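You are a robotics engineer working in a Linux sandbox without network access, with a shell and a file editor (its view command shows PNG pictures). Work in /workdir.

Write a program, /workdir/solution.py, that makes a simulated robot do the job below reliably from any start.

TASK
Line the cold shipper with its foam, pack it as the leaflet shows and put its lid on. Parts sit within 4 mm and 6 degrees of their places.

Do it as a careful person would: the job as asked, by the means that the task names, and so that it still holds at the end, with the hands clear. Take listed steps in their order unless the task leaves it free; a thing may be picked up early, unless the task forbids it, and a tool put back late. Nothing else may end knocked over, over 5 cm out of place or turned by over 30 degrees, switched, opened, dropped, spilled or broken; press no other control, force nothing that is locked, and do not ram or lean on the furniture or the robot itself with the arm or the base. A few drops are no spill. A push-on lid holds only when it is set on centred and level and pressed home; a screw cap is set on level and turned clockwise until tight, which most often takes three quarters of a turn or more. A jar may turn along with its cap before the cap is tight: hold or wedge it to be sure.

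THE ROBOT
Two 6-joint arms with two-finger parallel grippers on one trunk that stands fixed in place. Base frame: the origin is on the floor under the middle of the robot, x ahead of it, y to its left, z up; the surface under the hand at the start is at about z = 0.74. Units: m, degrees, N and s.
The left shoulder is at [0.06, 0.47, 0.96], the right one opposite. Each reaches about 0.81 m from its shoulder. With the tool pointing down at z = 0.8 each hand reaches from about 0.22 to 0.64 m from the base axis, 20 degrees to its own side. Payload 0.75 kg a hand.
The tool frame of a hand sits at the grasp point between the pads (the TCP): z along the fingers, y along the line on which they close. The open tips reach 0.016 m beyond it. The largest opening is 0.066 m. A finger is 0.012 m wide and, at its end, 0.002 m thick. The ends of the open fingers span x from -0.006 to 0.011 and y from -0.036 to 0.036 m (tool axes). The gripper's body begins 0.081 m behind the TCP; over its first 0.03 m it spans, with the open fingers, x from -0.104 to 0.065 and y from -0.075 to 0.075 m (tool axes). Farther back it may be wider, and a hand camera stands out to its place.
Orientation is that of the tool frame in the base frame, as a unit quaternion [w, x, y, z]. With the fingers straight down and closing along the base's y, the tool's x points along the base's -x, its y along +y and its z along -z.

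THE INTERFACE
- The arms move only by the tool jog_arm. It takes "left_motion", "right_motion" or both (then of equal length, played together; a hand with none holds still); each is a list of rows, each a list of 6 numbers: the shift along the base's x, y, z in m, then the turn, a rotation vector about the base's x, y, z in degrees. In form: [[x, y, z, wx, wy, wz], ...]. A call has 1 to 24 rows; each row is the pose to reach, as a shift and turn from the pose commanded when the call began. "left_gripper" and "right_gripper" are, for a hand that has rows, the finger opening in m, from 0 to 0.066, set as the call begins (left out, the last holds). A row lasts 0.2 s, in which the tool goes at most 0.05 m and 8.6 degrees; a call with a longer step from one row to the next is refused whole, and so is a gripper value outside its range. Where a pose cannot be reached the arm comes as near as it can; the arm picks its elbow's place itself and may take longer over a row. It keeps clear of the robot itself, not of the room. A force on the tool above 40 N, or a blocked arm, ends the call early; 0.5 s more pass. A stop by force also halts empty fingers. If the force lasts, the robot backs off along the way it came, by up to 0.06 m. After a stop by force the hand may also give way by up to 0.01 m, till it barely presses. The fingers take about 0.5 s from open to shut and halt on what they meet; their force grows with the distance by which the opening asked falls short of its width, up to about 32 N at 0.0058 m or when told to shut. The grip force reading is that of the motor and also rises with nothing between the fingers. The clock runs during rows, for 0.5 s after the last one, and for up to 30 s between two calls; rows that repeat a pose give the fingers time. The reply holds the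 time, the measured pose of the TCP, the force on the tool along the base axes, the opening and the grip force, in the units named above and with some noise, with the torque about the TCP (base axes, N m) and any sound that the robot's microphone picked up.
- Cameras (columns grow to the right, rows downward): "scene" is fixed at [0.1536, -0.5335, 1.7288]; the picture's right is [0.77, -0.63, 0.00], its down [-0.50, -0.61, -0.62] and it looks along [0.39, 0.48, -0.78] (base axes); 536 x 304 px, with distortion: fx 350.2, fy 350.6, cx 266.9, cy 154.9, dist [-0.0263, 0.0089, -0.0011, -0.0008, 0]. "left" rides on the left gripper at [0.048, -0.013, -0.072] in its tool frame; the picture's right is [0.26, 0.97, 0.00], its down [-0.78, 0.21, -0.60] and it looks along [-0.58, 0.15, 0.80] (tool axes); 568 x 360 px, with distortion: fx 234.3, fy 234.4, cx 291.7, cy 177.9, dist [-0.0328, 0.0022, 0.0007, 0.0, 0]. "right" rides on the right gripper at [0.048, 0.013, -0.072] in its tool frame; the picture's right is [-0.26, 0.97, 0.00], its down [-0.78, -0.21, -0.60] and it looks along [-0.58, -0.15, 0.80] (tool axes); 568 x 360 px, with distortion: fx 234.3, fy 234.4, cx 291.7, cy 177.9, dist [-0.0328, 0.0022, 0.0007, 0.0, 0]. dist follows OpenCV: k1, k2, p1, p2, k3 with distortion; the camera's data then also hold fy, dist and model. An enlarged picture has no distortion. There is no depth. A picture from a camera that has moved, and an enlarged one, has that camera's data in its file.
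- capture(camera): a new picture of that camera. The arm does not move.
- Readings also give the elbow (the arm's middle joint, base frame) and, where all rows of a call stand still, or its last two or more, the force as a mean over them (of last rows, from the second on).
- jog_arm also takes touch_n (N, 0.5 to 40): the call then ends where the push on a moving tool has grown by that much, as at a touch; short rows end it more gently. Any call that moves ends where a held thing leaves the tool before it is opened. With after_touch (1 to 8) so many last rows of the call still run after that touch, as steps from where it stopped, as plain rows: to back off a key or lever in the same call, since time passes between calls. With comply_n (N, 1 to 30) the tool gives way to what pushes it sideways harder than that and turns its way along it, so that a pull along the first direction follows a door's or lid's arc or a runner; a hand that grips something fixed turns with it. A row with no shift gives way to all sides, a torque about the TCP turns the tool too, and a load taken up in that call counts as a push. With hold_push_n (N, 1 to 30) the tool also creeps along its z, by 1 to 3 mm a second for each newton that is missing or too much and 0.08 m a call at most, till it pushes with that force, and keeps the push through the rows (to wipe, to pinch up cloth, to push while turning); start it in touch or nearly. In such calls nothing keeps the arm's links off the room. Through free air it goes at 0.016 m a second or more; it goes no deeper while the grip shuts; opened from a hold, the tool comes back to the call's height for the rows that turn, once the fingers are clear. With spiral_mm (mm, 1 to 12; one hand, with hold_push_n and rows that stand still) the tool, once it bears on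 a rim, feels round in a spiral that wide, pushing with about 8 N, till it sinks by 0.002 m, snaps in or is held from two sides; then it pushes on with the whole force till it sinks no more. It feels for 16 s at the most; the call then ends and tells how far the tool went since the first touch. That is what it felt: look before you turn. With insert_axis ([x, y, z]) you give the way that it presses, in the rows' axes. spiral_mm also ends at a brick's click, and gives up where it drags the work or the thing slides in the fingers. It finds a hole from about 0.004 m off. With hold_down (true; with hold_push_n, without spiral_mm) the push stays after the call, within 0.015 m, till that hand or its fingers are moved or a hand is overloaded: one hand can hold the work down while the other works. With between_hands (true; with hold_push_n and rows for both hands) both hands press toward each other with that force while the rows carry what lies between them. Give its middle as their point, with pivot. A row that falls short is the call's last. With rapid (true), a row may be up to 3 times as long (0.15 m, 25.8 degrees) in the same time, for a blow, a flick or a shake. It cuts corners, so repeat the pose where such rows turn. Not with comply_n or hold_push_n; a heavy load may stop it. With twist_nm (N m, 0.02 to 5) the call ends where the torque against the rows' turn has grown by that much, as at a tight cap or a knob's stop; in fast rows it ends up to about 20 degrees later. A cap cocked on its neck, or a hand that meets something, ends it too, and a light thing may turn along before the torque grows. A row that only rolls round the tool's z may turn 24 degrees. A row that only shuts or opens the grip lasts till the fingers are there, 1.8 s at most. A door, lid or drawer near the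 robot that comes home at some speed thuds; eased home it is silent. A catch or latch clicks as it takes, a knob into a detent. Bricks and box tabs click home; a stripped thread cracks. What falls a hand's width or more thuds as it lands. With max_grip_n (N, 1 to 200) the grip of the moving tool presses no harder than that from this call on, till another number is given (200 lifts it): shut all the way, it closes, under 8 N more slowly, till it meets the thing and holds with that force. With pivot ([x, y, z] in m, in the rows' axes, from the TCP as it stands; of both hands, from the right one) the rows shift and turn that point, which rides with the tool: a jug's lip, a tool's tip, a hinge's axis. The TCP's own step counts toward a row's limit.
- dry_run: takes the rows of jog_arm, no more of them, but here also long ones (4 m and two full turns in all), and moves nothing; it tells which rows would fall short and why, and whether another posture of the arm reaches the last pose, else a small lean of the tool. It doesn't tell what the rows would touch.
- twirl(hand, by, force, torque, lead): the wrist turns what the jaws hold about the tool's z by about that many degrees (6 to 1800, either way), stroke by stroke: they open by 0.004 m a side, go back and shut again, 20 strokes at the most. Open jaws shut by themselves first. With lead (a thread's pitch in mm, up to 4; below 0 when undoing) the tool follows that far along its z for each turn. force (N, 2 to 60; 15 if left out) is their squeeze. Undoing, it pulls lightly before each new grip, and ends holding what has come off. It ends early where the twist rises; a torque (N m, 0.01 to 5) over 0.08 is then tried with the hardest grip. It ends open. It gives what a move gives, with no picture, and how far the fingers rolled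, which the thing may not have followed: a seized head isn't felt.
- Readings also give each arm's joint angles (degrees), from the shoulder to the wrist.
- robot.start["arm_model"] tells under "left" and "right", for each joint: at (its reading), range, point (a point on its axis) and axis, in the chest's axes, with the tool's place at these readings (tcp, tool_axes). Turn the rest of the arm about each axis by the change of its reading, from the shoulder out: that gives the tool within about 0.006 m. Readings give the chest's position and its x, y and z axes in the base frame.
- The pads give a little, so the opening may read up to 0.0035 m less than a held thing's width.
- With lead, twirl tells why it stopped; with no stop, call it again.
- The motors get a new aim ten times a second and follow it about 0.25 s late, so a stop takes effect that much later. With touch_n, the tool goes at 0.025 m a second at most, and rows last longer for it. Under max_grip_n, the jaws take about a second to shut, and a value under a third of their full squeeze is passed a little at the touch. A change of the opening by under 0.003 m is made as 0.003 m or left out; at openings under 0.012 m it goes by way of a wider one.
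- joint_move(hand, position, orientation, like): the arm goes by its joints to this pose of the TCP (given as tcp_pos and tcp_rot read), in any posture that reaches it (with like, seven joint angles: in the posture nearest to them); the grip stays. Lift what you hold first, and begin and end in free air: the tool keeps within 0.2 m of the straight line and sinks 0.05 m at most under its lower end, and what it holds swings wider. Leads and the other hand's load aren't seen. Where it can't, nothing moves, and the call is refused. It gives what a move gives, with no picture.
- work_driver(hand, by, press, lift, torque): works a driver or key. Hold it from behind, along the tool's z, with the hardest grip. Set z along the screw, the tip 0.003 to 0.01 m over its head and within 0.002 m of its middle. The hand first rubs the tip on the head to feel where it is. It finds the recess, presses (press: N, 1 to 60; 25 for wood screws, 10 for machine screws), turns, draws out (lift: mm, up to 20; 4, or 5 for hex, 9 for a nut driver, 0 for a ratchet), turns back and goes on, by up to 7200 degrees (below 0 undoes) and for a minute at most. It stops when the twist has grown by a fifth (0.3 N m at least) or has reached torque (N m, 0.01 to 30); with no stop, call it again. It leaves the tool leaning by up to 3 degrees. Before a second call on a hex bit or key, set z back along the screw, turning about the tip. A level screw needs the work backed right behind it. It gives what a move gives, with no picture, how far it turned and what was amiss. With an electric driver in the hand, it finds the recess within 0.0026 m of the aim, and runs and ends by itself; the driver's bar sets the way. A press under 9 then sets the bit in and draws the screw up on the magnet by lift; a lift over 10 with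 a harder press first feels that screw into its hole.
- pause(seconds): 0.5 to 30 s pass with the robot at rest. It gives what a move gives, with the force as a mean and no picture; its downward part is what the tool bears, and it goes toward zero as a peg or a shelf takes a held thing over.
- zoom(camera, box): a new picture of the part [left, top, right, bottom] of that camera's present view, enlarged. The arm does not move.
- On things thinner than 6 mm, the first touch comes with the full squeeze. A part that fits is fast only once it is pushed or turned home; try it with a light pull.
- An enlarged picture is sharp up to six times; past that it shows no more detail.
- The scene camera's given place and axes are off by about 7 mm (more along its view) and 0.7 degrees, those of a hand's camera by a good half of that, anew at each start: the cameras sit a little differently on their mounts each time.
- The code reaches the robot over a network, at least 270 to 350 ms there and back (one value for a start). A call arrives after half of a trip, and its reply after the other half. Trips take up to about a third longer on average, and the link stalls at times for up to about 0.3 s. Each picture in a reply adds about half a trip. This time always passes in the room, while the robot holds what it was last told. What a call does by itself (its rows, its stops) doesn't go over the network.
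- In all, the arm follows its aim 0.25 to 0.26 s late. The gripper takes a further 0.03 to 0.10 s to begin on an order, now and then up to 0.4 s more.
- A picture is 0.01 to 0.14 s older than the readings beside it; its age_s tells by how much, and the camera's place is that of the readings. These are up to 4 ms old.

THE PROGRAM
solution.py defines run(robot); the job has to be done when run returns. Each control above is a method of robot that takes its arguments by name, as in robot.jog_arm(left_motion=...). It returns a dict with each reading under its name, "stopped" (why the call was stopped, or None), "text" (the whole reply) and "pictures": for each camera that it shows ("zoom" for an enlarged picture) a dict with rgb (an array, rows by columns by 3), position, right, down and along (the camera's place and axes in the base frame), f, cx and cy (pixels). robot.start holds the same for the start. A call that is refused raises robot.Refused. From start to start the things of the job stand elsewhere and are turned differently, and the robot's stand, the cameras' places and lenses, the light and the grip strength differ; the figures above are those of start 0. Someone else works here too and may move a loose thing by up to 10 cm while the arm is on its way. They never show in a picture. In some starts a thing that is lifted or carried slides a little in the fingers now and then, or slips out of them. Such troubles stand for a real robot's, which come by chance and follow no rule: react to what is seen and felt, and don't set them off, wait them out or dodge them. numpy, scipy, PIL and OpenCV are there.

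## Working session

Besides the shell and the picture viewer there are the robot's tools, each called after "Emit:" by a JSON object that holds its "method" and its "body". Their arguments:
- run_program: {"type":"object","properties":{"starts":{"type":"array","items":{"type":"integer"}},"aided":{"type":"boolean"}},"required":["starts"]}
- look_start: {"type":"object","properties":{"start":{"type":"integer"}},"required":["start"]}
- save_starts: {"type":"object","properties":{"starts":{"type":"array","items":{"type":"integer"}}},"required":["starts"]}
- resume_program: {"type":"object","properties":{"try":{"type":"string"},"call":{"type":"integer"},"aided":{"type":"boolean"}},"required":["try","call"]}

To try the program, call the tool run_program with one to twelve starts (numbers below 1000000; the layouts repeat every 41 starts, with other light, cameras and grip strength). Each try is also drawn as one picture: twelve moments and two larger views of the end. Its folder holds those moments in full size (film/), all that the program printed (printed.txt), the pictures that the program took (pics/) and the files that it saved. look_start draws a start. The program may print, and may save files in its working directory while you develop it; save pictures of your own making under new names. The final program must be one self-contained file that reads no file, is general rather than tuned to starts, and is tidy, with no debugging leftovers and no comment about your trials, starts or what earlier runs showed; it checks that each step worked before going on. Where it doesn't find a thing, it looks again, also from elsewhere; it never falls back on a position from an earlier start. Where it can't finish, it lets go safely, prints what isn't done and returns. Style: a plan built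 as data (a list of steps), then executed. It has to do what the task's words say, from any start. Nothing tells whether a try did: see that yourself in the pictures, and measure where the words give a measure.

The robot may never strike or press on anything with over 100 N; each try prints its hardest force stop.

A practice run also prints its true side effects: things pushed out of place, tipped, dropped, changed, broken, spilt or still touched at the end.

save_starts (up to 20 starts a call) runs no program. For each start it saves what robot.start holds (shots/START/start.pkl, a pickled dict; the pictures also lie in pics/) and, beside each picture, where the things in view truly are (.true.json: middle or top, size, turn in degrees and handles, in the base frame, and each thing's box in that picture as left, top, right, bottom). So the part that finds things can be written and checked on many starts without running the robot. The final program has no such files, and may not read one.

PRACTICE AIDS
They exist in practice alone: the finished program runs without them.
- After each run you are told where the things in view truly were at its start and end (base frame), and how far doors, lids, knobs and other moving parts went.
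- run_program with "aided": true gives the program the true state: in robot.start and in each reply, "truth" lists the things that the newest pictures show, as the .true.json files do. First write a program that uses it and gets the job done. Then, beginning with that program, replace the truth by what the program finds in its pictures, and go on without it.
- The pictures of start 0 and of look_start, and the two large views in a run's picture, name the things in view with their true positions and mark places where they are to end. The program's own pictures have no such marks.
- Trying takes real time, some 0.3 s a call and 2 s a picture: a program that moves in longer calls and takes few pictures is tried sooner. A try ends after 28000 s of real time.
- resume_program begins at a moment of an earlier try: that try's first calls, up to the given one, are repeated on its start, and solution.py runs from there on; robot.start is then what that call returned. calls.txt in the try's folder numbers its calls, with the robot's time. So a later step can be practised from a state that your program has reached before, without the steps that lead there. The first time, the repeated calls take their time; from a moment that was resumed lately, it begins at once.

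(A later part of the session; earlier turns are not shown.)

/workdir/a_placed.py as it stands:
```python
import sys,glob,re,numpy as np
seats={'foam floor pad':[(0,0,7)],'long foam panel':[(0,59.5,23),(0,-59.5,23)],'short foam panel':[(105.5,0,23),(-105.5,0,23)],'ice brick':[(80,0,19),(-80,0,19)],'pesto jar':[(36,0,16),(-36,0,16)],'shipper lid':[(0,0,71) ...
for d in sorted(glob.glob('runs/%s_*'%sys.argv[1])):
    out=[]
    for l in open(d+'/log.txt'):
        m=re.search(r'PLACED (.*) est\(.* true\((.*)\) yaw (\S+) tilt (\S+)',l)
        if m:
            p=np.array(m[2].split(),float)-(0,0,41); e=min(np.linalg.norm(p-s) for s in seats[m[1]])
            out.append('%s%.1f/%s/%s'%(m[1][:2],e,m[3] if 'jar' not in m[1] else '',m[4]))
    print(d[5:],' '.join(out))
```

Emit:
{"method": "run_program", "body": {"starts": [63,84,85,88,90,99,100,102,104,108,111,89], "aided": true}}

```text
start 63: the program ran to its end; ended at 751 s after 475 calls; force stops 0; side effects: none; picture: runs/031_start63/film.png
truly, at the start (base frame, m): cold shipper middle [0.445, 0.029, 0.781], turned 180.0 degrees; foam floor pad middle [0.339, 0.234, 0.784], turned -92.0 degrees; long foam panel middle [0.59, 0.33, 0.788], turned -90.0 degrees; short foam panel middle [0.48, 0.394, 0.788], turned -90.0 degrees; ice brick middle [0.362, -0.163, 0.784], turned -98.0 degrees; frozen pesto jar middle [0.373, -0.32, 0.781], turned -88.0 degrees; long foam panel middle [0.535, 0.33, 0.788], turned -90.0 degrees; short foam panel middle [0.48, 0.266, 0.788], turned -90.0 degrees; ice brick middle [0.351, -0.217, 0.784], turned -86.0 degrees; frozen pesto jar middle [0.334, -0.464, 0.781], turned 87.0 degrees; shipper lid middle [0.538, -0.247, 0.768], turned -114.0 degrees
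truly, at the end (base frame, m): cold shipper middle [0.359, -0.013, 0.781], turned 179.0 degrees; foam floor pad middle [0.36, -0.012, 0.788], turned 179.0 degrees; long foam panel middle [0.359, -0.072, 0.804], turned -1.0 degrees; short foam panel middle [0.253, -0.012, 0.804], turned -91.0 degrees; long foam panel middle [0.36, 0.047, 0.804], turned -1.0 degrees; short foam panel middle [0.465, -0.013, 0.804], turned -91.0 degrees; ice brick middle [0.28, -0.012, 0.8], turned -1.0 degrees; frozen pesto jar middle [0.324, -0.012, 0.797], turned 99.0 degrees; shipper lid middle [0.36, -0.013, 0.852], turned 179.0 degrees; frozen sausage stromboli middle [0.475, -0.508, 0.756], turned -87.0 degrees; brown pizza box lid flap middle [0.43, -0.592, 0.741], turned to 0.0 degrees (shut 90.0, open 0.0)
truly, parts that move: brown pizza box lid flap turns from 90 (shut) to 0 (open) degrees: 0 at the start, 0 to 0 on the way, 0 at the end; brown pizza box left lid wing turns from 90 (shut) to 0 (open) degrees: 0 at the start, 0 to 0 on the way, 0 at the end; brown pizza box lid turns from 90 (shut) to 0 (open) degrees: -0 at the start, -0 to -0 on the way, -0 at the end; brown pizza box left back ear turns from 90 (shut) to 0 (open) degrees: 0 at the start, 0 to 0 on the way, 0 at the end; brown pizza box back wall turns from 90 (shut) to 0 (open) degrees: -0 at the start, -0 to -0 on the way, -0 at the end; brown pizza box right lid wing turns from 90 (shut) to 0 (open) degrees: 0 at the start, 0 to 0 on the way, 0 at the end
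trouble: stopped in row 6 (right hand): the held thing left the tool; the commanded pose is now the measured one
calls 475 pics 238 clock 750 real 774 cpu 96

start 84: the program ran to its end; ended at 730 s after 486 calls; force stops 0; side effects: none; picture: runs/031_start84/film.png
truly, at the start (base frame, m): cold shipper middle [0.485, 0.078, 0.781], turned -43.0 degrees; foam floor pad middle [0.343, 0.394, 0.784], turned -103.0 degrees; long foam panel middle [0.59, 0.38, 0.788], turned -90.0 degrees; short foam panel middle [0.48, 0.444, 0.788], turned -90.0 degrees; ice brick middle [0.385, -0.101, 0.784], turned -85.0 degrees; frozen pesto jar middle [0.404, -0.241, 0.781], turned -71.0 degrees; long foam panel middle [0.535, 0.38, 0.788], turned -90.0 degrees; short foam panel middle [0.48, 0.316, 0.788], turned -90.0 degrees; ice brick middle [0.332, -0.154, 0.784], turned -92.0 degrees; frozen pesto jar middle [0.35, -0.357, 0.781], turned 98.0 degrees; shipper lid middle [0.548, -0.221, 0.768], turned -100.0 degrees
truly, at the end (base frame, m): cold shipper middle [0.3, 0.058, 0.781], turned -88.0 degrees; foam floor pad middle [0.301, 0.058, 0.788], turned -88.0 degrees; long foam panel middle [0.241, 0.057, 0.804], turned -88.0 degrees; short foam panel middle [0.298, 0.165, 0.804], turned 2.0 degrees; ice brick middle [0.298, 0.139, 0.8], turned -88.0 degrees; frozen pesto jar middle [0.302, 0.023, 0.797], turned 35.0 degrees; long foam panel middle [0.361, 0.061, 0.804], turned -88.0 degrees; short foam panel middle [0.306, -0.046, 0.804], turned 2.0 degrees; ice brick middle [0.304, -0.02, 0.8], turned -88.0 degrees; frozen pesto jar middle [0.3, 0.094, 0.797], turned 95.0 degrees; shipper lid middle [0.301, 0.058, 0.852], turned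 -88.0 degrees; frozen sausage stromboli middle [0.475, -0.458, 0.756], turned -87.0 degrees; brown pizza box lid flap middle [0.43, -0.542, 0.741], turned to 0.0 degrees (shut 90.0, open 0.0)
truly, parts that move: brown pizza box lid flap turns from 90 (shut) to 0 (open) degrees: 0 at the start, 0 to 0 on the way, 0 at the end; brown pizza box left lid wing turns from 90 (shut) to 0 (open) degrees: 0 at the start, 0 to 0 on the way, 0 at the end; brown pizza box lid turns from 90 (shut) to 0 (open) degrees: -0 at the start, -0 to -0 on the way, -0 at the end; brown pizza box left back ear turns from 90 (shut) to 0 (open) degrees: 0 at the start, 0 to 0 on the way, 0 at the end; brown pizza box back wall turns from 90 (shut) to 0 (open) degrees: -0 at the start, -0 to -0 on the way, -0 at the end; brown pizza box left side turns from 90 (shut) to 0 (open) degrees: 0 at the start, 0 to 0 on the way, 0 at the end; brown pizza box right lid wing turns from 90 (shut) to 0 (open) degrees: 0 at the start, 0 to 0 on the way, 0 at the end
calls 486 pics 254 clock 730 real 794 cpu 109

start 85: the program ran to its end; ended at 838 s after 527 calls; force stops 0; side effects: none; picture: runs/031_start85/film.png
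truly, at the start (base frame, m): cold shipper middle [0.411, 0.14, 0.781], turned 164.0 degrees; foam floor pad middle [0.332, 0.392, 0.784], turned -88.0 degrees; long foam panel middle [0.59, 0.38, 0.788], turned -90.0 degrees; short foam panel middle [0.48, 0.444, 0.788], turned -90.0 degrees; ice brick middle [0.348, -0.061, 0.784], turned -97.0 degrees; frozen pesto jar middle [0.407, -0.272, 0.781], turned -75.0 degrees; long foam panel middle [0.535, 0.38, 0.788], turned -90.0 degrees; short foam panel middle [0.48, 0.316, 0.788], turned -90.0 degrees; ice brick middle [0.385, -0.15, 0.784], turned -108.0 degrees; frozen pesto jar middle [0.309, -0.264, 0.781], turned 174.0 degrees; shipper lid middle [0.545, -0.145, 0.768], turned -89.0 degrees; cold shipper leaflet middle [0.741, 0.067, 0.873], turned -92.0 degrees
truly, at the end (base frame, m): cold shipper middle [0.326, 0.04, 0.781], turned 90.0 degrees; shipper lid middle [0.325, 0.04, 0.852], turned -90.0 degrees; frozen sausage stromboli middle [0.475, -0.458, 0.756], turned -87.0 degrees; brown pizza box lid flap middle [0.43, -0.542, 0.741], turned to 0.0 degrees (shut 90.0, open 0.0)
truly, parts that move: brown pizza box lid flap turns from 90 (shut) to 0 (open) degrees: 0 at the start, 0 to 0 on the way, 0 at the end; brown pizza box left lid wing turns from 90 (shut) to 0 (open) degrees: 0 at the start, 0 to 0 on the way, 0 at the end; brown pizza box lid turns from 90 (shut) to 0 (open) degrees: -0 at the start, -0 to -0 on the way, -0 at the end; brown pizza box left back ear turns from 90 (shut) to 0 (open) degrees: 0 at the start, 0 to 0 on the way, 0 at the end; brown pizza box back wall turns from 90 (shut) to 0 (open) degrees: -0 at the start, -0 to -0 on the way, -0 at the end; brown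 pizza box left side turns from 90 (shut) to 0 (open) degrees: 0 at the start, 0 to 0 on the way, 0 at the end; brown pizza box right lid wing turns from 90 (shut) to 0 (open) degrees: 0 at the start, 0 to 0 on the way, 0 at the end
calls 527 pics 275 clock 838 real 880 cpu 102

start 88: the program ran to its end; ended at 655 s after 316 calls; force stops 0; side effects: none; picture: runs/031_start88/film.png
truly, at the start (base frame, m): cold shipper middle [0.474, 0.114, 0.781], turned 146.0 degrees; foam floor pad middle [0.356, 0.392, 0.784], turned -82.0 degrees; long foam panel middle [0.59, 0.38, 0.788], turned -90.0 degrees; short foam panel middle [0.48, 0.444, 0.788], turned -90.0 degrees; ice brick middle [0.311, -0.099, 0.784], turned -99.0 degrees; frozen pesto jar middle [0.551, -0.069, 0.781], turned 167.0 degrees; long foam panel middle [0.535, 0.38, 0.788], turned -90.0 degrees; short foam panel middle [0.48, 0.316, 0.788], turned -90.0 degrees; ice brick middle [0.45, -0.134, 0.784], turned -102.0 degrees; frozen pesto jar middle [0.392, -0.341, 0.781], turned 101.0 degrees; shipper lid middle [0.623, -0.302, 0.768], turned -166.0 degrees
truly, at the end (base frame, m): cold shipper middle [0.331, 0.079, 0.781], turned 71.0 degrees; foam floor pad middle [0.33, 0.079, 0.788], turned -109.0 degrees; long foam panel middle [0.59, 0.38, 0.788], turned -90.0 degrees; short foam panel middle [0.473, 0.445, 0.788], turned -90.0 degrees; ice brick middle [0.311, -0.099, 0.784], turned -99.0 degrees; frozen pesto jar middle [0.551, -0.069, 0.781], turned 167.0 degrees; long foam panel middle [0.386, 0.059, 0.804], turned -109.0 degrees; short foam panel middle [0.48, 0.316, 0.788], turned -90.0 degrees; ice brick middle [0.45, -0.134, 0.784], turned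 -102.0 degrees; frozen pesto jar middle [0.392, -0.341, 0.781], turned 101.0 degrees; shipper lid middle [0.623, -0.302, 0.768], turned -166.0 degrees; frozen sausage stromboli middle [0.475, -0.458, 0.756], turned -87.0 degrees
truly, parts that move: brown pizza box lid flap turns from 90 (shut) to 0 (open) degrees: 0 at the start, 0 to 0 on the way, 0 at the end; brown pizza box left lid wing turns from 90 (shut) to 0 (open) degrees: 0 at the start, 0 to 0 on the way, 0 at the end; brown pizza box lid turns from 90 (shut) to 0 (open) degrees: -0 at the start, -0 to -0 on the way, -0 at the end; brown pizza box back wall turns from 90 (shut) to 0 (open) degrees: -0 at the start, -0 to -0 on the way, -0 at the end; brown pizza box right lid wing turns from 90 (shut) to 0 (open) degrees: 0 at the start, 0 to 0 on the way, 0 at the end
trouble: the fingers did not close on the long foam panel
trouble: the fingers did not close on the long foam panel
trouble: the fingers did not close on the long foam panel
trouble: the fingers did not close on the long foam panel
trouble: the fingers did not close on the long foam panel
trouble: the fingers did not close on the long foam panel
trouble: the fingers did not close on the long foam panel
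trouble: the fingers did not close on the long foam panel
NOT done: stand the second long panel in
NOT done: stand the first short panel in
NOT done: stand the second short panel in
NOT done: put the first ice brick in its slot
NOT done: put the second ice brick in its slot
NOT done: put the first jar in its pocket
NOT done: put the second jar in its pocket
NOT done: put the lid on
calls 316 pics 140 clock 655 real 569 cpu 95

start 90: the program ran to its end; ended at 726 s after 455 calls; force stops 0; side effects: none; picture: runs/031_start90/film.png
truly, at the start (base frame, m): cold shipper middle [0.417, 0.014, 0.781], turned -109.0 degrees; foam floor pad middle [0.35, 0.293, 0.784], turned 98.0 degrees; long foam panel middle [0.59, 0.28, 0.788], turned -90.0 degrees; short foam panel middle [0.48, 0.344, 0.788], turned -90.0 degrees; ice brick middle [0.34, -0.202, 0.784], turned -74.0 degrees; frozen pesto jar middle [0.373, -0.384, 0.781], turned 122.0 degrees; long foam panel middle [0.535, 0.28, 0.788], turned -90.0 degrees; short foam panel middle [0.48, 0.216, 0.788], turned -90.0 degrees; ice brick middle [0.469, -0.169, 0.784], turned -68.0 degrees; frozen pesto jar middle [0.322, -0.485, 0.781], turned -25.0 degrees; shipper lid middle [0.617, -0.327, 0.768], turned -175.0 degrees
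truly, at the end (base frame, m): cold shipper middle [0.342, -0.002, 0.781], turned -109.0 degrees; foam floor pad middle [0.342, -0.002, 0.788], turned 71.0 degrees; long foam panel middle [0.398, -0.022, 0.804], turned -109.0 degrees; short foam panel middle [0.308, -0.102, 0.804], turned -19.0 degrees; ice brick middle [0.368, 0.074, 0.8], turned -110.0 degrees; frozen pesto jar middle [0.354, 0.033, 0.797], turned -140.0 degrees; long foam panel middle [0.285, 0.018, 0.804], turned -109.0 degrees; short foam panel middle [0.377, 0.098, 0.804], turned -19.0 degrees; ice brick middle [0.315, -0.077, 0.8], turned -109.0 degrees; frozen pesto jar middle [0.33, -0.035, 0.797], turned 73.0 degrees; shipper lid middle [0.341, -0.002, 0.852], turned -109.0 degrees; frozen sausage stromboli middle [0.475, -0.558, 0.756], turned -87.0 degrees
truly, parts that move: brown pizza box lid flap turns from 90 (shut) to 0 (open) degrees: 0 at the start, 0 to 0 on the way, 0 at the end; brown pizza box left lid wing turns from 90 (shut) to 0 (open) degrees: 0 at the start, 0 to 0 on the way, 0 at the end; brown pizza box left back ear turns from 90 (shut) to 0 (open) degrees: 0 at the start, 0 to 0 on the way, 0 at the end; brown pizza box lid turns from 90 (shut) to 0 (open) degrees: -0 at the start, -0 to -0 on the way, -0 at the end; brown pizza box back wall turns from 90 (shut) to 0 (open) degrees: -0 at the start, -0 to -0 on the way, -0 at the end; brown pizza box right lid wing turns from 90 (shut) to 0 (open) degrees: 0 at the start, 0 to 0 on the way, 0 at the end
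trouble: the pesto jar has been moved
trouble: the pesto jar has been moved
calls 455 pics 221 clock 725 real 764 cpu 109

start 99: the program ran to its end; ended at 749 s after 487 calls; force stops 0; side effects: none; picture: runs/031_start99/film.png
truly, at the start (base frame, m): cold shipper middle [0.54, 0.075, 0.781], turned -167.0 degrees; foam floor pad middle [0.412, 0.323, 0.784], turned -86.0 degrees; long foam panel middle [0.64, 0.38, 0.788], turned -90.0 degrees; short foam panel middle [0.53, 0.444, 0.788], turned -90.0 degrees; ice brick middle [0.441, -0.102, 0.784], turned -79.0 degrees; frozen pesto jar middle [0.42, -0.228, 0.781], turned -4.0 degrees; long foam panel middle [0.585, 0.38, 0.788], turned -90.0 degrees; short foam panel middle [0.53, 0.316, 0.788], turned -90.0 degrees; ice brick middle [0.423, -0.167, 0.784], turned -98.0 degrees; frozen pesto jar middle [0.429, -0.375, 0.781], turned 171.0 degrees; shipper lid middle [0.583, -0.194, 0.768], turned -85.0 degrees
truly, at the end (base frame, m): cold shipper middle [0.389, -0.002, 0.781], turned -93.0 degrees; foam floor pad middle [0.389, -0.001, 0.788], turned -93.0 degrees; long foam panel middle [0.45, -0.004, 0.804], turned 87.0 degrees; short foam panel middle [0.383, -0.108, 0.804], turned -3.0 degrees; ice brick middle [0.392, 0.079, 0.8], turned 87.0 degrees; frozen pesto jar middle [0.391, 0.035, 0.797], turned 75.0 degrees; long foam panel middle [0.33, 0.002, 0.804], turned 87.0 degrees; short foam panel middle [0.393, 0.105, 0.804], turned -3.0 degrees; ice brick middle [0.385, -0.081, 0.8], turned -93.0 degrees; frozen pesto jar middle [0.388, -0.036, 0.797], turned -96.0 degrees; shipper lid middle [0.39, -0.002, 0.852], turned -93.0 degrees; frozen sausage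 stromboli middle [0.525, -0.458, 0.756], turned -87.0 degrees; brown pizza box lid flap middle [0.48, -0.542, 0.741], turned to 0.0 degrees (shut 90.0, open 0.0)
truly, parts that move: brown pizza box lid flap turns from 90 (shut) to 0 (open) degrees: 0 at the start, 0 to 0 on the way, 0 at the end; brown pizza box left lid wing turns from 90 (shut) to 0 (open) degrees: 0 at the start, 0 to 0 on the way, 0 at the end; brown pizza box left back ear turns from 90 (shut) to 0 (open) degrees: 0 at the start, 0 to 0 on the way, 0 at the end; brown pizza box lid turns from 90 (shut) to 0 (open) degrees: -0 at the start, -0 to -0 on the way, -0 at the end; brown pizza box left side turns from 90 (shut) to 0 (open) degrees: 0 at the start, 0 to 0 on the way, 0 at the end; brown pizza box back wall turns from 90 (shut) to 0 (open) degrees: -0 at the start, -0 to -0 on the way, -0 at the end; brown pizza box right lid wing turns from 90 (shut) to 0 (open) degrees: 0 at the start, 0 to 0 on the way, 0 at the end
calls 487 pics 246 clock 749 real 805 cpu 100

start 100: the program ran to its end; ended at 777 s after 488 calls; force stops 0; side effects: none; picture: runs/031_start100/film.png
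truly, at the start (base frame, m): cold shipper middle [0.422, 0.121, 0.781], turned -27.0 degrees; foam floor pad middle [0.349, 0.395, 0.784], turned -80.0 degrees; long foam panel middle [0.59, 0.38, 0.788], turned -90.0 degrees; short foam panel middle [0.48, 0.444, 0.788], turned -90.0 degrees; ice brick middle [0.421, -0.082, 0.784], turned -69.0 degrees; frozen pesto jar middle [0.355, -0.406, 0.781], turned -16.0 degrees; long foam panel middle [0.535, 0.38, 0.788], turned -90.0 degrees; short foam panel middle [0.48, 0.316, 0.788], turned -90.0 degrees; ice brick middle [0.326, -0.184, 0.784], turned -80.0 degrees; frozen pesto jar middle [0.335, -0.276, 0.781], turned 144.0 degrees; shipper lid middle [0.62, -0.249, 0.768], turned 157.0 degrees
truly, at the end (base frame, m): cold shipper middle [0.37, -0.05, 0.781], turned -10.0 degrees; foam floor pad middle [0.371, -0.05, 0.788], turned 170.0 degrees; long foam panel middle [0.361, -0.108, 0.804], turned -10.0 degrees; ice brick middle [0.45, -0.063, 0.8], turned -10.0 degrees; frozen pesto jar middle [0.336, -0.043, 0.797], turned -19.0 degrees; long foam panel middle [0.381, 0.009, 0.804], turned -10.0 degrees; short foam panel middle [0.475, -0.067, 0.804], turned -100.0 degrees; ice brick middle [0.291, -0.036, 0.8], turned -10.0 degrees; frozen pesto jar middle [0.407, -0.055, 0.797], turned 132.0 degrees; shipper lid middle [0.371, -0.052, 0.852], turned 170.0 degrees; frozen sausage stromboli middle [0.475, -0.458, 0.756], turned -87.0 degrees; brown pizza box lid flap middle [0.43, -0.542, 0.741], turned to 0.0 degrees (shut 90.0, open 0.0); brown pizza box left lid wing middle [0.314, -0.66, 0.741], turned to 0.0 degrees (shut 90.0, open 0.0); brown pizza box lid middle [0.43, -0.663, 0.741], turned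 to -0.0 degrees (shut 90.0, open 0.0); brown pizza box right lid wing middle [0.546, -0.66, 0.741], turned to 0.0 degrees (shut 90.0, open 0.0)
truly, parts that move: brown pizza box lid flap turns from 90 (shut) to 0 (open) degrees: 0 at the start, 0 to 0 on the way, 0 at the end; brown pizza box left lid wing turns from 90 (shut) to 0 (open) degrees: 0 at the start, 0 to 0 on the way, 0 at the end; brown pizza box lid turns from 90 (shut) to 0 (open) degrees: -0 at the start, -0 to -0 on the way, -0 at the end; brown pizza box left back ear turns from 90 (shut) to 0 (open) degrees: 0 at the start, 0 to 0 on the way, 0 at the end; brown pizza box back wall turns from 90 (shut) to 0 (open) degrees: -0 at the start, -0 to -0 on the way, -0 at the end; brown pizza box left side turns from 90 (shut) to 0 (open) degrees: 0 at the start, 0 to 0 on the way, 0 at the end; brown pizza box right lid wing turns from 90 (shut) to 0 (open) degrees: 0 at the start, 0 to 0 on the way, 0 at the end
trouble: the cold shipper has been moved
calls 488 pics 251 clock 777 real 825 cpu 117

start 102: the program ran to its end; ended at 647 s after 353 calls; force stops 0; side effects: none; picture: runs/031_start102/film.png
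truly, at the start (base frame, m): cold shipper middle [0.456, 0.165, 0.781], turned -10.0 degrees; foam floor pad middle [0.311, 0.455, 0.784], turned -87.0 degrees; long foam panel middle [0.54, 0.43, 0.788], turned -90.0 degrees; short foam panel middle [0.43, 0.494, 0.788], turned -90.0 degrees; ice brick middle [0.341, -0.042, 0.784], turned -65.0 degrees; frozen pesto jar middle [0.371, -0.182, 0.781], turned -49.0 degrees; long foam panel middle [0.485, 0.43, 0.788], turned -90.0 degrees; short foam panel middle [0.43, 0.366, 0.788], turned -90.0 degrees; ice brick middle [0.387, -0.101, 0.784], turned -93.0 degrees; frozen pesto jar middle [0.292, -0.324, 0.781], turned 27.0 degrees; shipper lid middle [0.583, -0.188, 0.768], turned 167.0 degrees; cold shipper leaflet middle [0.718, 0.179, 0.873], turned -87.0 degrees
truly, at the end (base frame, m): cold shipper middle [0.348, 0.116, 0.781], turned 19.0 degrees; foam floor pad middle [0.348, 0.115, 0.788], turned -161.0 degrees; long foam panel middle [0.369, 0.059, 0.804], turned 19.0 degrees; short foam panel middle [0.43, 0.494, 0.788], turned -90.0 degrees; ice brick middle [0.341, -0.042, 0.784], turned -65.0 degrees; frozen pesto jar middle [0.371, -0.182, 0.781], turned -49.0 degrees; long foam panel middle [0.33, 0.172, 0.804], turned 19.0 degrees; short foam panel middle [0.408, 0.136, 0.775], turned -71.0 degrees; ice brick middle [0.387, -0.101, 0.784], turned -93.0 degrees; frozen pesto jar middle [0.292, -0.324, 0.781], turned 27.0 degrees; shipper lid middle [0.583, -0.188, 0.768], turned 167.0 degrees; frozen sausage stromboli middle [0.425, -0.408, 0.756], turned -87.0 degrees; brown pizza box lid flap middle [0.38, -0.492, 0.741], turned to 0.0 degrees (shut 90.0, open 0.0); cold shipper leaflet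 middle [0.718, 0.179, 0.873], turned -87.0 degrees
truly, parts that move: brown pizza box lid flap turns from 90 (shut) to 0 (open) degrees: 0 at the start, 0 to 0 on the way, 0 at the end; brown pizza box left lid wing turns from 90 (shut) to 0 (open) degrees: 0 at the start, 0 to 0 on the way, 0 at the end; brown pizza box lid turns from 90 (shut) to 0 (open) degrees: -0 at the start, -0 to -0 on the way, -0 at the end; brown pizza box right lid wing turns from 90 (shut) to 0 (open) degrees: 0 at the start, 0 to 0 on the way, 0 at the end; brown pizza box back wall turns from 90 (shut) to 0 (open) degrees: -0 at the start, -0 to -0 on the way, -0 at the end; brown pizza box right back ear turns from 90 (shut) to 0 (open) degrees: 0 at the start, 0 to 0 on the way, 0 at the end
trouble: the short foam panel is not where it was
trouble: the short foam panel is not where it was
trouble: the short foam panel is not where it was
trouble: the short foam panel is not where it was
trouble: the short foam panel is not where it was
trouble: the short foam panel is not where it was
trouble: the short foam panel is not where it was
trouble: the short foam panel is not where it was
NOT done: stand the first short panel in
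NOT done: stand the second short panel in
NOT done: put the first ice brick in its slot
NOT done: put the second ice brick in its slot
NOT done: put the first jar in its pocket
NOT done: put the second jar in its pocket
NOT done: put the lid on
calls 353 pics 171 clock 647 real 592 cpu 70

start 104: the program ran to its end; ended at 746 s after 457 calls; force stops 0; side effects: none; picture: runs/031_start104/film.png
truly, at the start (base frame, m): cold shipper middle [0.445, 0.029, 0.781], turned 180.0 degrees; foam floor pad middle [0.339, 0.234, 0.784], turned -92.0 degrees; long foam panel middle [0.59, 0.33, 0.788], turned -90.0 degrees; short foam panel middle [0.48, 0.394, 0.788], turned -90.0 degrees; ice brick middle [0.363, -0.163, 0.784], turned -98.0 degrees; frozen pesto jar middle [0.373, -0.32, 0.781], turned -88.0 degrees; long foam panel middle [0.535, 0.33, 0.788], turned -90.0 degrees; short foam panel middle [0.48, 0.266, 0.788], turned -90.0 degrees; ice brick middle [0.351, -0.217, 0.784], turned -86.0 degrees; frozen pesto jar middle [0.334, -0.464, 0.781], turned 87.0 degrees; shipper lid middle [0.538, -0.247, 0.768], turned -114.0 degrees
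truly, at the end (base frame, m): cold shipper middle [0.359, 0.002, 0.781], turned 180.0 degrees; foam floor pad middle [0.36, 0.003, 0.788], turned 180.0 degrees; long foam panel middle [0.359, -0.056, 0.804], turned -1.0 degrees; short foam panel middle [0.255, 0.004, 0.804], turned -90.0 degrees; long foam panel middle [0.359, 0.063, 0.804], turned 0.0 degrees; short foam panel middle [0.465, 0.004, 0.804], turned -90.0 degrees; ice brick middle [0.28, 0.004, 0.8], turned -1.0 degrees; frozen pesto jar middle [0.324, 0.004, 0.797], turned 93.0 degrees; shipper lid middle [0.359, 0.003, 0.852], turned 179.0 degrees; frozen sausage stromboli middle [0.475, -0.508, 0.756], turned -87.0 degrees; brown pizza box lid flap middle [0.43, -0.592, 0.741], turned to 0.0 degrees (shut 90.0, open 0.0)
truly, parts that move: brown pizza box lid flap turns from 90 (shut) to 0 (open) degrees: 0 at the start, 0 to 0 on the way, 0 at the end; brown pizza box left lid wing turns from 90 (shut) to 0 (open) degrees: 0 at the start, 0 to 0 on the way, 0 at the end; brown pizza box lid turns from 90 (shut) to 0 (open) degrees: -0 at the start, -0 to -0 on the way, -0 at the end; brown pizza box left back ear turns from 90 (shut) to 0 (open) degrees: 0 at the start, 0 to 0 on the way, 0 at the end; brown pizza box back wall turns from 90 (shut) to 0 (open) degrees: -0 at the start, -0 to -0 on the way, -0 at the end; brown pizza box right lid wing turns from 90 (shut) to 0 (open) degrees: 0 at the start, 0 to 0 on the way, 0 at the end
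trouble: the long foam panel is not where it was
calls 457 pics 227 clock 746 real 792 cpu 97

start 108: the program ran to its end; ended at 1141 s after 700 calls; force stops 0; side effects: none; picture: runs/031_start108/film.png
truly, at the start (base frame, m): cold shipper middle [0.47, 0.086, 0.781], turned -9.0 degrees; foam floor pad middle [0.412, 0.391, 0.784], turned -86.0 degrees; long foam panel middle [0.64, 0.38, 0.788], turned -90.0 degrees; short foam panel middle [0.53, 0.444, 0.788], turned -90.0 degrees; ice brick middle [0.42, -0.088, 0.784], turned -86.0 degrees; frozen pesto jar middle [0.443, -0.264, 0.781], turned -84.0 degrees; long foam panel middle [0.585, 0.38, 0.788], turned -90.0 degrees; short foam panel middle [0.53, 0.316, 0.788], turned -90.0 degrees; ice brick middle [0.447, -0.156, 0.784], turned -108.0 degrees; frozen pesto jar middle [0.398, -0.351, 0.781], turned 138.0 degrees; shipper lid middle [0.604, -0.165, 0.768], turned -99.0 degrees
truly, at the end (base frame, m): cold shipper middle [0.381, 0.278, 0.781], turned -99.0 degrees; shipper lid middle [0.382, 0.278, 0.852], turned -99.0 degrees
truly, parts that move: brown pizza box lid flap turns from 90 (shut) to 0 (open) degrees: 0 at the start, 0 to 0 on the way, 0 at the end; brown pizza box lid turns from 90 (shut) to 0 (open) degrees: -0 at the start, -0 to -0 on the way, -0 at the end; brown pizza box back wall turns from 90 (shut) to 0 (open) degrees: -0 at the start, -0 to -0 on the way, -0 at the end; brown pizza box right lid wing turns from 90 (shut) to 0 (open) degrees: 0 at the start, 0 to 0 on the way, 0 at the end; brown pizza box left lid wing turns from 90 (shut) to 0 (open) degrees: 0 at the start, 0 to 0 on the way, 0 at the end; brown pizza box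 left back ear turns from 90 (shut) to 0 (open) degrees: 0 at the start, 0 to 0 on the way, 0 at the end; brown pizza box left side turns from 90 (shut) to 0 (open) degrees: 0 at the start, 0 to 0 on the way, 0 at the end
trouble: stopped in row 6 (right hand): the held thing left the tool; the commanded pose is now the measured one
trouble: the ice brick has been moved
calls 700 pics 365 clock 1141 real 1156 cpu 158

start 111: the program ran to its end; ended at 915 s after 539 calls; force stops 0; side effects: none; picture: runs/031_start111/film.png
truly, at the start (base frame, m): cold shipper middle [0.416, 0.162, 0.781], turned 110.0 degrees; foam floor pad middle [0.388, 0.438, 0.784], turned -85.0 degrees; long foam panel middle [0.64, 0.43, 0.788], turned -90.0 degrees; short foam panel middle [0.53, 0.494, 0.788], turned -90.0 degrees; ice brick middle [0.423, -0.017, 0.784], turned -72.0 degrees; frozen pesto jar middle [0.438, -0.249, 0.781], turned 49.0 degrees; long foam panel middle [0.585, 0.43, 0.788], turned -90.0 degrees; short foam panel middle [0.53, 0.366, 0.788], turned -90.0 degrees; ice brick middle [0.379, -0.126, 0.784], turned -98.0 degrees; frozen pesto jar middle [0.353, -0.212, 0.781], turned -99.0 degrees; shipper lid middle [0.591, -0.208, 0.768], turned -94.0 degrees
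truly, at the end (base frame, m): cold shipper middle [0.418, 0.163, 0.781], turned 110.0 degrees; shipper lid middle [0.417, 0.164, 0.852], turned -70.0 degrees
truly, parts that move: brown pizza box lid flap turns from 90 (shut) to 0 (open) degrees: 0 at the start, 0 to 0 on the way, 0 at the end; brown pizza box left lid wing turns from 90 (shut) to 0 (open) degrees: 0 at the start, 0 to 0 on the way, 0 at the end; brown pizza box lid turns from 90 (shut) to 0 (open) degrees: -0 at the start, -0 to -0 on the way, -0 at the end; brown pizza box left back ear turns from 90 (shut) to 0 (open) degrees: 0 at the start, 0 to 0 on the way, 0 at the end; brown pizza box left side turns from 90 (shut) to 0 (open) degrees: 0 at the start, 0 to 0 on the way, 0 at the end; brown pizza box back wall turns from 90 (shut) to 0 (open) degrees: -0 at the start, -0 to -0 on the way, -0 at the end; brown pizza box right lid wing turns from 90 (shut) to 0 (open) degrees: 0 at the start, 0 to 0 on the way, 0 at the end
calls 539 pics 271 clock 915 real 926 cpu 125

start 89: the program ran to its end; ended at 770 s after 485 calls; force stops 0; side effects: none; picture: runs/031_start89/film.png
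truly, at the start (base frame, m): cold shipper middle [0.51, -0.012, 0.781], turned -98.0 degrees; foam floor pad middle [0.368, 0.26, 0.784], turned -90.0 degrees; long foam panel middle [0.59, 0.28, 0.788], turned -90.0 degrees; short foam panel middle [0.48, 0.344, 0.788], turned -90.0 degrees; ice brick middle [0.344, -0.202, 0.784], turned -84.0 degrees; frozen pesto jar middle [0.376, -0.377, 0.781], turned -167.0 degrees; long foam panel middle [0.535, 0.28, 0.788], turned -90.0 degrees; short foam panel middle [0.48, 0.216, 0.788], turned -90.0 degrees; ice brick middle [0.393, -0.264, 0.784], turned -81.0 degrees; frozen pesto jar middle [0.358, -0.124, 0.781], turned 100.0 degrees; shipper lid middle [0.566, -0.347, 0.768], turned -91.0 degrees
truly, at the end (base frame, m): cold shipper middle [0.359, 0.005, 0.781], turned 6.0 degrees; foam floor pad middle [0.359, 0.005, 0.788], turned -174.0 degrees; long foam panel middle [0.353, 0.064, 0.804], turned 6.0 degrees; short foam panel middle [0.464, 0.017, 0.804], turned -84.0 degrees; ice brick middle [0.279, -0.003, 0.8], turned -174.0 degrees; frozen pesto jar middle [0.396, 0.01, 0.797], turned -157.0 degrees; long foam panel middle [0.365, -0.054, 0.804], turned 6.0 degrees; short foam panel middle [0.254, -0.006, 0.804], turned -84.0 degrees; ice brick middle [0.439, 0.014, 0.8], turned -174.0 degrees; frozen pesto jar middle [0.324, 0.002, 0.797], turned 67.0 degrees; shipper lid middle [0.359, 0.004, 0.852], turned -174.0 degrees; frozen sausage stromboli middle [0.475, -0.558, 0.756], turned -87.0 degrees
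truly, parts that move: brown pizza box lid flap turns from 90 (shut) to 0 (open) degrees: 0 at the start, 0 to 0 on the way, 0 at the end; brown pizza box left lid wing turns from 90 (shut) to 0 (open) degrees: 0 at the start, 0 to 0 on the way, 0 at the end; brown pizza box lid turns from 90 (shut) to 0 (open) degrees: -0 at the start, -0 to -0 on the way, -0 at the end; brown pizza box back wall turns from 90 (shut) to 0 (open) degrees: -0 at the start, -0 to -0 on the way, -0 at the end; brown pizza box right lid wing turns from 90 (shut) to 0 (open) degrees: 0 at the start, 0 to 0 on the way, 0 at the end
trouble: the foam floor pad has been moved
calls 485 pics 244 clock 770 real 794 cpu 101
```

```bash
cd /workdir && python3 a_placed.py 031 | cut -c1-200; grep -n "GRASP\|PRINT\|PLACED" runs/031_start88/log.txt | cut -c1-160
```

```text
031_start100 fo1.0/0/0 lo1.9/0/0 lo0.8/0/0 sh1.7/-1/0 sh0.7/-1/0 ic2.0/0/0 ic1.1/0/0 pe1.6//0 pe1.6//0 sh2.2/0/0
031_start102 fo1.4/0/0 lo1.4/0/0 lo0.8/0/0
031_start104 fo1.0/0/0 lo0.5/0/0 lo0.5/0/0 sh0.5/0/0 sh1.8/0/0 ic0.0/-1/0 ic1.4/-1/0 pe2.2//0 pe2.2//0 sh1.0/-1/0
031_start108 fo1.0/0/0 lo0.7/0/0 lo1.6/0/0 sh1.0/0/0 sh0.5/0/0 ic0.5/0/0 ic1.8/0/0 pe0.8//0 pe0.6//0 sh1.0/0/0
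031_start111 fo0.9/0/0 lo1.0/1/0 lo1.0/0/0 sh0.9/0/0 sh0.2/0/0 ic0.4/0/0 ic1.8/0/0 pe0.9//0 pe1.7//0 sh1.4/0/0
031_start63 fo1.0/-1/0 lo1.1/-1/0 lo1.5/0/0 sh1.1/0/0 sh1.1/-1/0 ic1.0/-1/0 ic2.2/-1/0 pe1.4//0 pe1.1//0 sh1.0/0/0
031_start84 fo1.4/0/0 lo0.5/0/0 lo0.5/0/0 sh2.3/0/0 sh0.5/1/0 ic1.5/0/0 ic1.1/0/0 pe1.0//0 pe1.0//0 sh1.0/0/0
031_start85 fo1.0/0/0 lo0.9/0/0 lo2.2/0/0 sh1.1/0/0 sh1.0/0/0 ic1.5/0/0 ic1.4/0/0 pe1.0//0 pe1.0//0 sh1.0/0/0 sh1.0/0/0
031_start88 fo1.4/0/0 lo1.4/0/0
031_start89 fo1.0/0/0 lo0.8/0/0 lo0.3/0/0 sh1.4/0/0 sh0.1/0/0 ic0.8/0/0 ic0.7/0/0 pe0.8//0 pe1.7//0 sh1.0/0/0
031_start90 fo0.0/0/0 lo2.3/0/0 lo1.0/0/0 sh1.7/0/0 sh1.3/0/0 ic1.1/-1/0 ic1.0/0/0 pe0.3//0 pe1.1//0 sh0.9/0/0
031_start99 fo1.0/0/0 lo1.2/0/0 lo0.5/0/0 sh1.4/0/0 sh0.9/0/0 ic2.2/0/0 ic1.2/0/0 pe0.9//0 pe2.2//0 sh1.0/0/0
43:[18 44] GRASP cold shipper left (0.431 0.052 0.808) head -34 lean 10 w3
62:[38 85] GRASP foam floor pad left (0.362 0.392 0.812) head 7 lean 0 w12
104:[76 145] PLACED foam floor pad est(-0.4 -0.7 48.0) yaw -0.1 tilt 0.1 true(-0.6 -1.3 48.0) yaw 0 tilt 0
105:[76 145] GRASP long foam panel left (0.540 0.380 0.832) head -90 lean 10 w18
151:[113 205] PLACED long foam panel est(0.9 59.8 64.0) yaw 0.1 tilt 0.2 true(1.0 58.5 64.0) yaw 0 tilt 0
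152:[113 205] GRASP long foam panel left (0.483 0.379 0.831) head -90 lean 0 w18
168:[125 227] PRINT trouble: the fingers did not close on the long foam panel
197:[140 263] GRASP long foam panel left (0.483 0.378 0.831) head -90 lean 0 w18
213:[151 286] PRINT trouble: the fingers did not close on the long foam panel
242:[165 321] GRASP long foam panel left (0.483 0.379 0.832) head -90 lean 10 w18
258:[177 346] PRINT trouble: the fingers did not close on the long foam panel
287:[191 381] GRASP long foam panel left (0.483 0.379 0.832) head -90 lean 10 w18
305:[205 407] PRINT trouble: the fingers did not close on the long foam panel
334:[219 442] GRASP long foam panel left (0.483 0.378 0.831) head -90 lean 0 w18
350:[230 465] PRINT trouble: the fingers did not close on the long foam panel
379:[244 500] GRASP long foam panel left (0.483 0.379 0.831) head -90 lean 0 w18
395:[255 523] PRINT trouble: the fingers did not close on the long foam panel
424:[270 559] GRASP long foam panel left (0.483 0.380 0.832) head -90 lean 10 w18
442:[284 584] PRINT trouble: the fingers did not close on the long foam panel
471:[298 619] GRASP long foam panel left (0.483 0.380 0.832) head -90 lean 10 w18
489:[312 645] PRINT trouble: the fingers did not close on the long foam panel
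493:[316 655] PRINT done: lay the floor pad in
494:[316 655] PRINT done: stand the first long panel in
495:[316 655] PRINT NOT done: stand the second long panel in
496:[316 655] PRINT NOT done: stand the first short panel in
497:[316 655] PRINT NOT done: stand the second short panel in
498:[316 655] PRINT NOT done: put the first ice brick in its slot
499:[316 655] PRINT NOT done: put the second ice brick in its slot
500:[316 655] PRINT NOT done: put the first jar in its pocket
501:[316 655] PRINT NOT done: put the second jar in its pocket
502:[316 655] PRINT NOT done: put the lid on
503:[316 655] PRINT calls 316 pics 140 clock 655 real 569 cpu 95
```

```bash
cd /workdir && grep -n "GRASP\|PRINT\|PLACED" runs/031_start102/log.txt | cut -c1-160; cat at.sh lg.sh
```

```text
44:[18 40] GRASP cold shipper left (0.471 0.240 0.808) head -9 lean 0 w3
61:[35 72] GRASP foam floor pad left (0.315 0.458 0.812) head 4 lean 0 w12
103:[72 130] PLACED foam floor pad est(0.6 -1.1 48.0) yaw -0.0 tilt 0.2 true(0.6 -1.3 48.0) yaw 0 tilt 0
104:[72 130] GRASP long foam panel left (0.490 0.431 0.831) head -90 lean 0 w18
149:[114 194] PLACED long foam panel est(-0.4 59.3 63.9) yaw 0.1 tilt 0.5 true(-1.0 58.5 64.0) yaw 0 tilt 0
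150:[114 194] GRASP long foam panel left (0.546 0.430 0.831) head -90 lean 0 w18
198:[159 266] PLACED long foam panel est(-0.1 -59.8 64.1) yaw -0.0 tilt 0.4 true(-0.6 -60.1 64.0) yaw 0 tilt 0
199:[159 266] GRASP short foam panel left (0.436 0.366 0.831) head -90 lean 0 w18
265:[203 330] PRINT trouble: the short foam panel is not where it was
295:[217 369] GRASP short foam panel left (0.430 0.144 0.845) head -71 lean 14 w18
317:[229 382] PRINT trouble: the short foam panel is not where it was
347:[242 417] GRASP short foam panel left (0.431 0.142 0.846) head -72 lean 17 w18
370:[254 430] PRINT trouble: the short foam panel is not where it was
400:[267 465] GRASP short foam panel left (0.431 0.144 0.843) head -71 lean 12 w18
423:[279 478] PRINT trouble: the short foam panel is not where it was
453:[293 514] GRASP short foam panel left (0.432 0.140 0.846) head -71 lean 13 w18
476:[305 527] PRINT trouble: the short foam panel is not where it was
506:[318 562] GRASP short foam panel left (0.432 0.140 0.847) head -72 lean 14 w18
511:[321 566] PRINT trouble: the short foam panel is not where it was
541:[333 597] GRASP short foam panel left (0.432 0.139 0.848) head -71 lean 14 w18
546:[336 602] PRINT trouble: the short foam panel is not where it was
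576:[348 633] GRASP short foam panel left (0.431 0.145 0.845) head -71 lean 16 w18
581:[351 638] PRINT trouble: the short foam panel is not where it was
584:[353 647] PRINT done: lay the floor pad in
585:[353 647] PRINT done: stand the first long panel in
586:[353 647] PRINT done: stand the second long panel in
587:[353 647] PRINT NOT done: stand the first short panel in
588:[353 647] PRINT NOT done: stand the second short panel in
589:[353 647] PRINT NOT done: put the first ice brick in its slot
590:[353 647] PRINT NOT done: put the second ice brick in its slot
591:[353 647] PRINT NOT done: put the first jar in its pocket
592:[353 647] PRINT NOT done: put the second jar in its pocket
593:[353 647] PRINT NOT done: put the lid on
594:[353 647] PRINT calls 353 pics 171 clock 647 real 592 cpu 70
#!/bin/bash
# at.sh RUN START PATTERN BEFORE AFTER [exclude] [nth]
n=$(grep -E "$3" /workdir/runs/$1_start$2/log.txt | sed -n "${7:-1}p" | sed -E 's/^\[([0-9]+).*/\1/')
/workdir/lg.sh $1 $2 $((n-$4)) $((n+$5)) "${6:-ZZZZ}" | sed -E 's/ tilt 0.0\/0//' | cut -c1-135
#!/bin/bash
# lg.sh RUN START FROM TO [grep -v pattern]
awk -F'[][ ]' -v a=$3 -v b=$4 '$2>=a && $2<=b' /workdir/runs/$1_start$2/log.txt | grep -v -E "${5:-ZZZZ}" | sed -E 's/  +/ /g; s/cold shipper/box/; s/ foam panel//; s/-0\.0([ )])/0\1/g; s/([ (])0\.0([ )])/\10\2/g; s/^\[([0-9]+) [0-9]+\]/\1/'"; s/'//g" | cut -c1-160
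```

```bash
cd /workdir && ./lg.sh 031 88 0 18 "fit (ice|pesto|shipper lid|foam floor)"; ./lg.sh 031 88 76 140 "fit (ice|pesto|shipper lid|foam floor)|glide"
```

```text
2 glide l (240 700 1020) by (-119 485 -15) miss (-1.9 0.4 -0.3 0.1 -0.1 0) F (-3 -6 -4) w66.0
5 glide r (240 -700 1020) by (-101 -613 -12) miss (0.2 -0.8 -1.2 0.2 0 -0.1) F (-2 4 -3) w66.0
7 fit box [s4] q0.94 w0.91 s22 z0.8 d(3.2 6.3 0 0.0 0 -3.6) err(-11.1 -6.6 0) yaw 0.4 tilt 0.0/0
7 search box 3 (0.463 0.107) -34
7 fit box [s4] q0.94 w0.91 s22 z0.7 d(0.6 0.7 0 0.0 0 0) err(-10.1 -6.3 0) yaw 0.4 tilt 0.0/0
8 fit rack [s5] q0.90 w0.88 s31 z0.6 d(-4.9 5.4 0 0.0 0 0.5) 
8 mem ra:87/97 lo:98/40 lo:93/57 sh:84/23 sh:82/24
8 search rack 3 (0.523 0.375) 91
8 fit rack [s5] q0.91 w0.89 s32 z0.6 d(-0.2 0.6 0 0.0 0 0.0) 
8 mem ra:87/97 lo:98/40 lo:93/57 sh:84/23 sh:82/24
9 search foam floor pad 3 (0.343 0.388) -82
10 search shipper lid 3 (0.616 -0.304) 15
11 search ice brick 3 (0.442 -0.140) -12
12 search ice brick 3 (0.302 -0.107) -8
13 search pesto jar 3 (0.542 -0.074) -10
14 search pesto jar 3 (0.386 -0.348) -4
15 glide l (300 200 1050) by (58 -500 30) miss (0.5 -1.2 2.1 0.1 -0.1 -0.2) F (-5 6 -3) w66.0
16 fit box [l12] q0.99 w0.98 s28 z1.8 d(4.9 3.6 0 0 0 -0.4) err(-5.0 -5.1 0) yaw 0 tilt 0.0/0
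16 fit rack [l12] q0.95 w0.91 s31 z2.0 d(1.1 0.3 0 0.0 0 0) 
16 mem ra:96/46 lo:90/6 lo:73/8 sh:96/12
17 glide r (300 -200 1050) by (60 499 29) miss (0.5 1.2 -0.7 -0.1 -0.2 0) F (-5 -6 -3) w66.0
18 fit box [r13] q1.00 w1.00 s31 z1.9 d(-0.7 0.5 0 0.0 0 0) err(-5.1 -3.3 0) yaw 0 tilt 0.0/0
18 GRASP box left (0.431 0.052 0.808) head -34 lean 10 w3
76 fit box [l38, r39] q0.91 w0.88 s67 z1.1 d(0.1 0 0 0 0 0) err(3.7 -0.1 0) yaw 0.4 tilt 0.0/0
76 mem co:96/179 fo:88/336
76 PLACED foam floor pad est(-0.4 -0.7 48.0) yaw -0.1 tilt 0.1 true(-0.6 -1.3 48.0) yaw 0 tilt 0
76 GRASP long left (0.540 0.380 0.832) head -90 lean 10 w18
81 fit rack [l40, s41, r42] q0.83 w0.74 s81 z3.7 d(0.4 0.9 0 0 0 0.2) 
81 mem ra:88/259 lo:84/125 lo:83/129 sh:52/57 sh:75/89
84 fit box [s43, l44, r45] q0.95 w0.92 s81 z2.4 d(0.7 0.1 0 0 0 0.1) err(3.8 -0.2 0) yaw 0.4 tilt 0.0/0
84 mem co:93/105 fo:95/119
88 fit rack [l46] q0.82 w0.56 s32 z2.8 d(-0.1 -0.2 0 0 0 0) 
88 mem ra:73/47 lo:94/65 lo:96/13 sh:67/25 sh:62/20
96 fit box [l47, r48] q0.93 w0.93 s72 z2.1 d(-0.8 -0.5 0 0 0 0.1) err(3.9 1.2 0) yaw 0.5 tilt 0.0/0
96 mem co:95/93 fo:91/187
96 fit long [l47, r48] q0.96 w0.93 s69 z2.5 d(-0.5 0.5 0.2 0.6 0.3 -0.2) sq-0.38 err(5.1 0.5 -0.8) yaw 0.4 tilt 0.8/0
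96 REL est(1.4 54.3 150.2) yaw -0.2 tilt 0.8 true(0.7 53.1 151.0) yaw 0 tilt 0
99 fit box [l49, r50] q0.94 w0.92 s73 z4.8 d(0.6 -0.1 0 0 0 -0.1) err(3.8 0.5 0) yaw 0.4 tilt 0.0/0
99 mem co:96/95 fo:91/177
99 fit long [l49, r50] q0.98 w0.93 s67 z1.8 d(-0.1 0.1 -0.5 0.1 -0.2 0) sq-0.38 err(4.7 -0.4 -0.3) yaw 0.5 tilt 0.1/0
99 REL est(-1.4 54.2 134.7) yaw 0.1 tilt 0.1 true(-2.4 53.1 135.0) yaw 0 tilt 0
105 fit box [l51, r52] q0.87 w0.82 s69 z2.5 d(-0.6 0.1 0 0.0 0 0.0) err(4.1 1.1 0) yaw 0.5 tilt 0.0/0
105 mem co:97/110 fo:84/176
105 fit long [l51, r52] q0.95 w0.82 s60 z1.1 d(0.2 0 0.3 0 0 0.0) sq-0.38 err(4.7 0.8 -0.8) yaw -0.1 tilt 0.2/0
105 REL est(0.3 59.8 83.2) yaw 0.4 tilt 0.2 true(-0.3 59.1 84.0) yaw 1 tilt 0
109 fit box [l53, r54] q0.86 w0.83 s69 z3.5 d(0.1 0 0 0 0 0) err(4.1 0.9 0) yaw 0.4 tilt 0.0/0
109 mem co:95/124 fo:80/176
109 fit long [l53, r54] q0.94 w0.83 s59 z1.3 d(0.2 -0.2 -0.2 -0.1 -0.1 0.1) sq-0.38 err(4.3 0 0.8) yaw 0.5 tilt 0.4/1
109 REL est(1.1 59.6 63.8) yaw 0.1 tilt 0.4 true(-0.3 59.1 63.0) yaw 0 tilt 1
113 fit box [l55, r56] q0.96 w0.95 s70 z1.3 d(-0.1 -0.4 0 0 0 0) err(3.7 0.3 0) yaw 0.5 tilt 0.0/0
113 mem co:97/114 fo:95/186 lo:89/72
113 PLACED long est(0.9 59.8 64.0) yaw 0.1 tilt 0.2 true(1.0 58.5 64.0) yaw 0 tilt 0
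113 GRASP long left (0.483 0.379 0.831) head -90 lean 0 w18
117 fit rack [l57, s58, r59] q0.83 w0.75 s86 z2.0 d(0.1 -0.1 0 0 0 0) 
117 mem ra:91/355 lo:81/168 sh:56/74 sh:68/79
120 fit box [s60, l61, r62] q0.93 w0.92 s90 z3.3 d(0.3 -0.1 0 0.0 0 0.0) err(3.5 -0.2 0) yaw 0.5 tilt 0.0/0
120 mem co:95/90 fo:89/99 lo:94/52
124 fit rack [l63] q0.84 w0.46 s32 z1.2 d(0 0 0.0 0 0.0 0) 
124 mem ra:95/87 lo:84/69 sh:21/15 sh:5/2
125 PRINT trouble: the fingers did not close on the long
135 fit box [s64] q0.95 w0.93 s47 z1.7 d(0.1 -0.1 0 0.0 0 0.0) err(3.4 -0.1 0) yaw 0.5 tilt 0.0/0
135 mem co:91/39 fo:95/75 lo:100/15
135 fit rack [s64] q0.72 w0.63 s31 z5.5 d(0 -0.1 0 0 0.0 0) 
135 mem ra:68/121 sh:94/18 sh:82/18
136 fit long [s65] q0.94 w0.87 s34 z2.1 d(-1.1 0.3 -0.2 0.1 0.1 -0.1) err(-106.4 0 -0.2) yaw 0.1 tilt 0.1/0
138 fit box [l66] q0.96 w0.94 s38 z1.6 d(0.1 0 0 0 0 0) err(2.7 -0.5 0) yaw 0.5 tilt 0.0/0
138 mem co:100/57 fo:93/142 lo:100/13
138 fit rack [l66] q0.88 w0.83 s28 z1.3 d(0 0 0 0 0 0) 
138 mem ra:89/56 lo:64/5 sh:96/6
140 fit box [r67] q0.86 w0.81 s34 z1.8 d(0 0 0 0.0 0 0) err(2.8 -0.6 0) yaw 0.4 tilt 0.0/0
140 mem co:90/38 fo:84/78 lo:73/1
140 GRASP long left (0.483 0.378 0.831) head -90 lean 0 w18
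```

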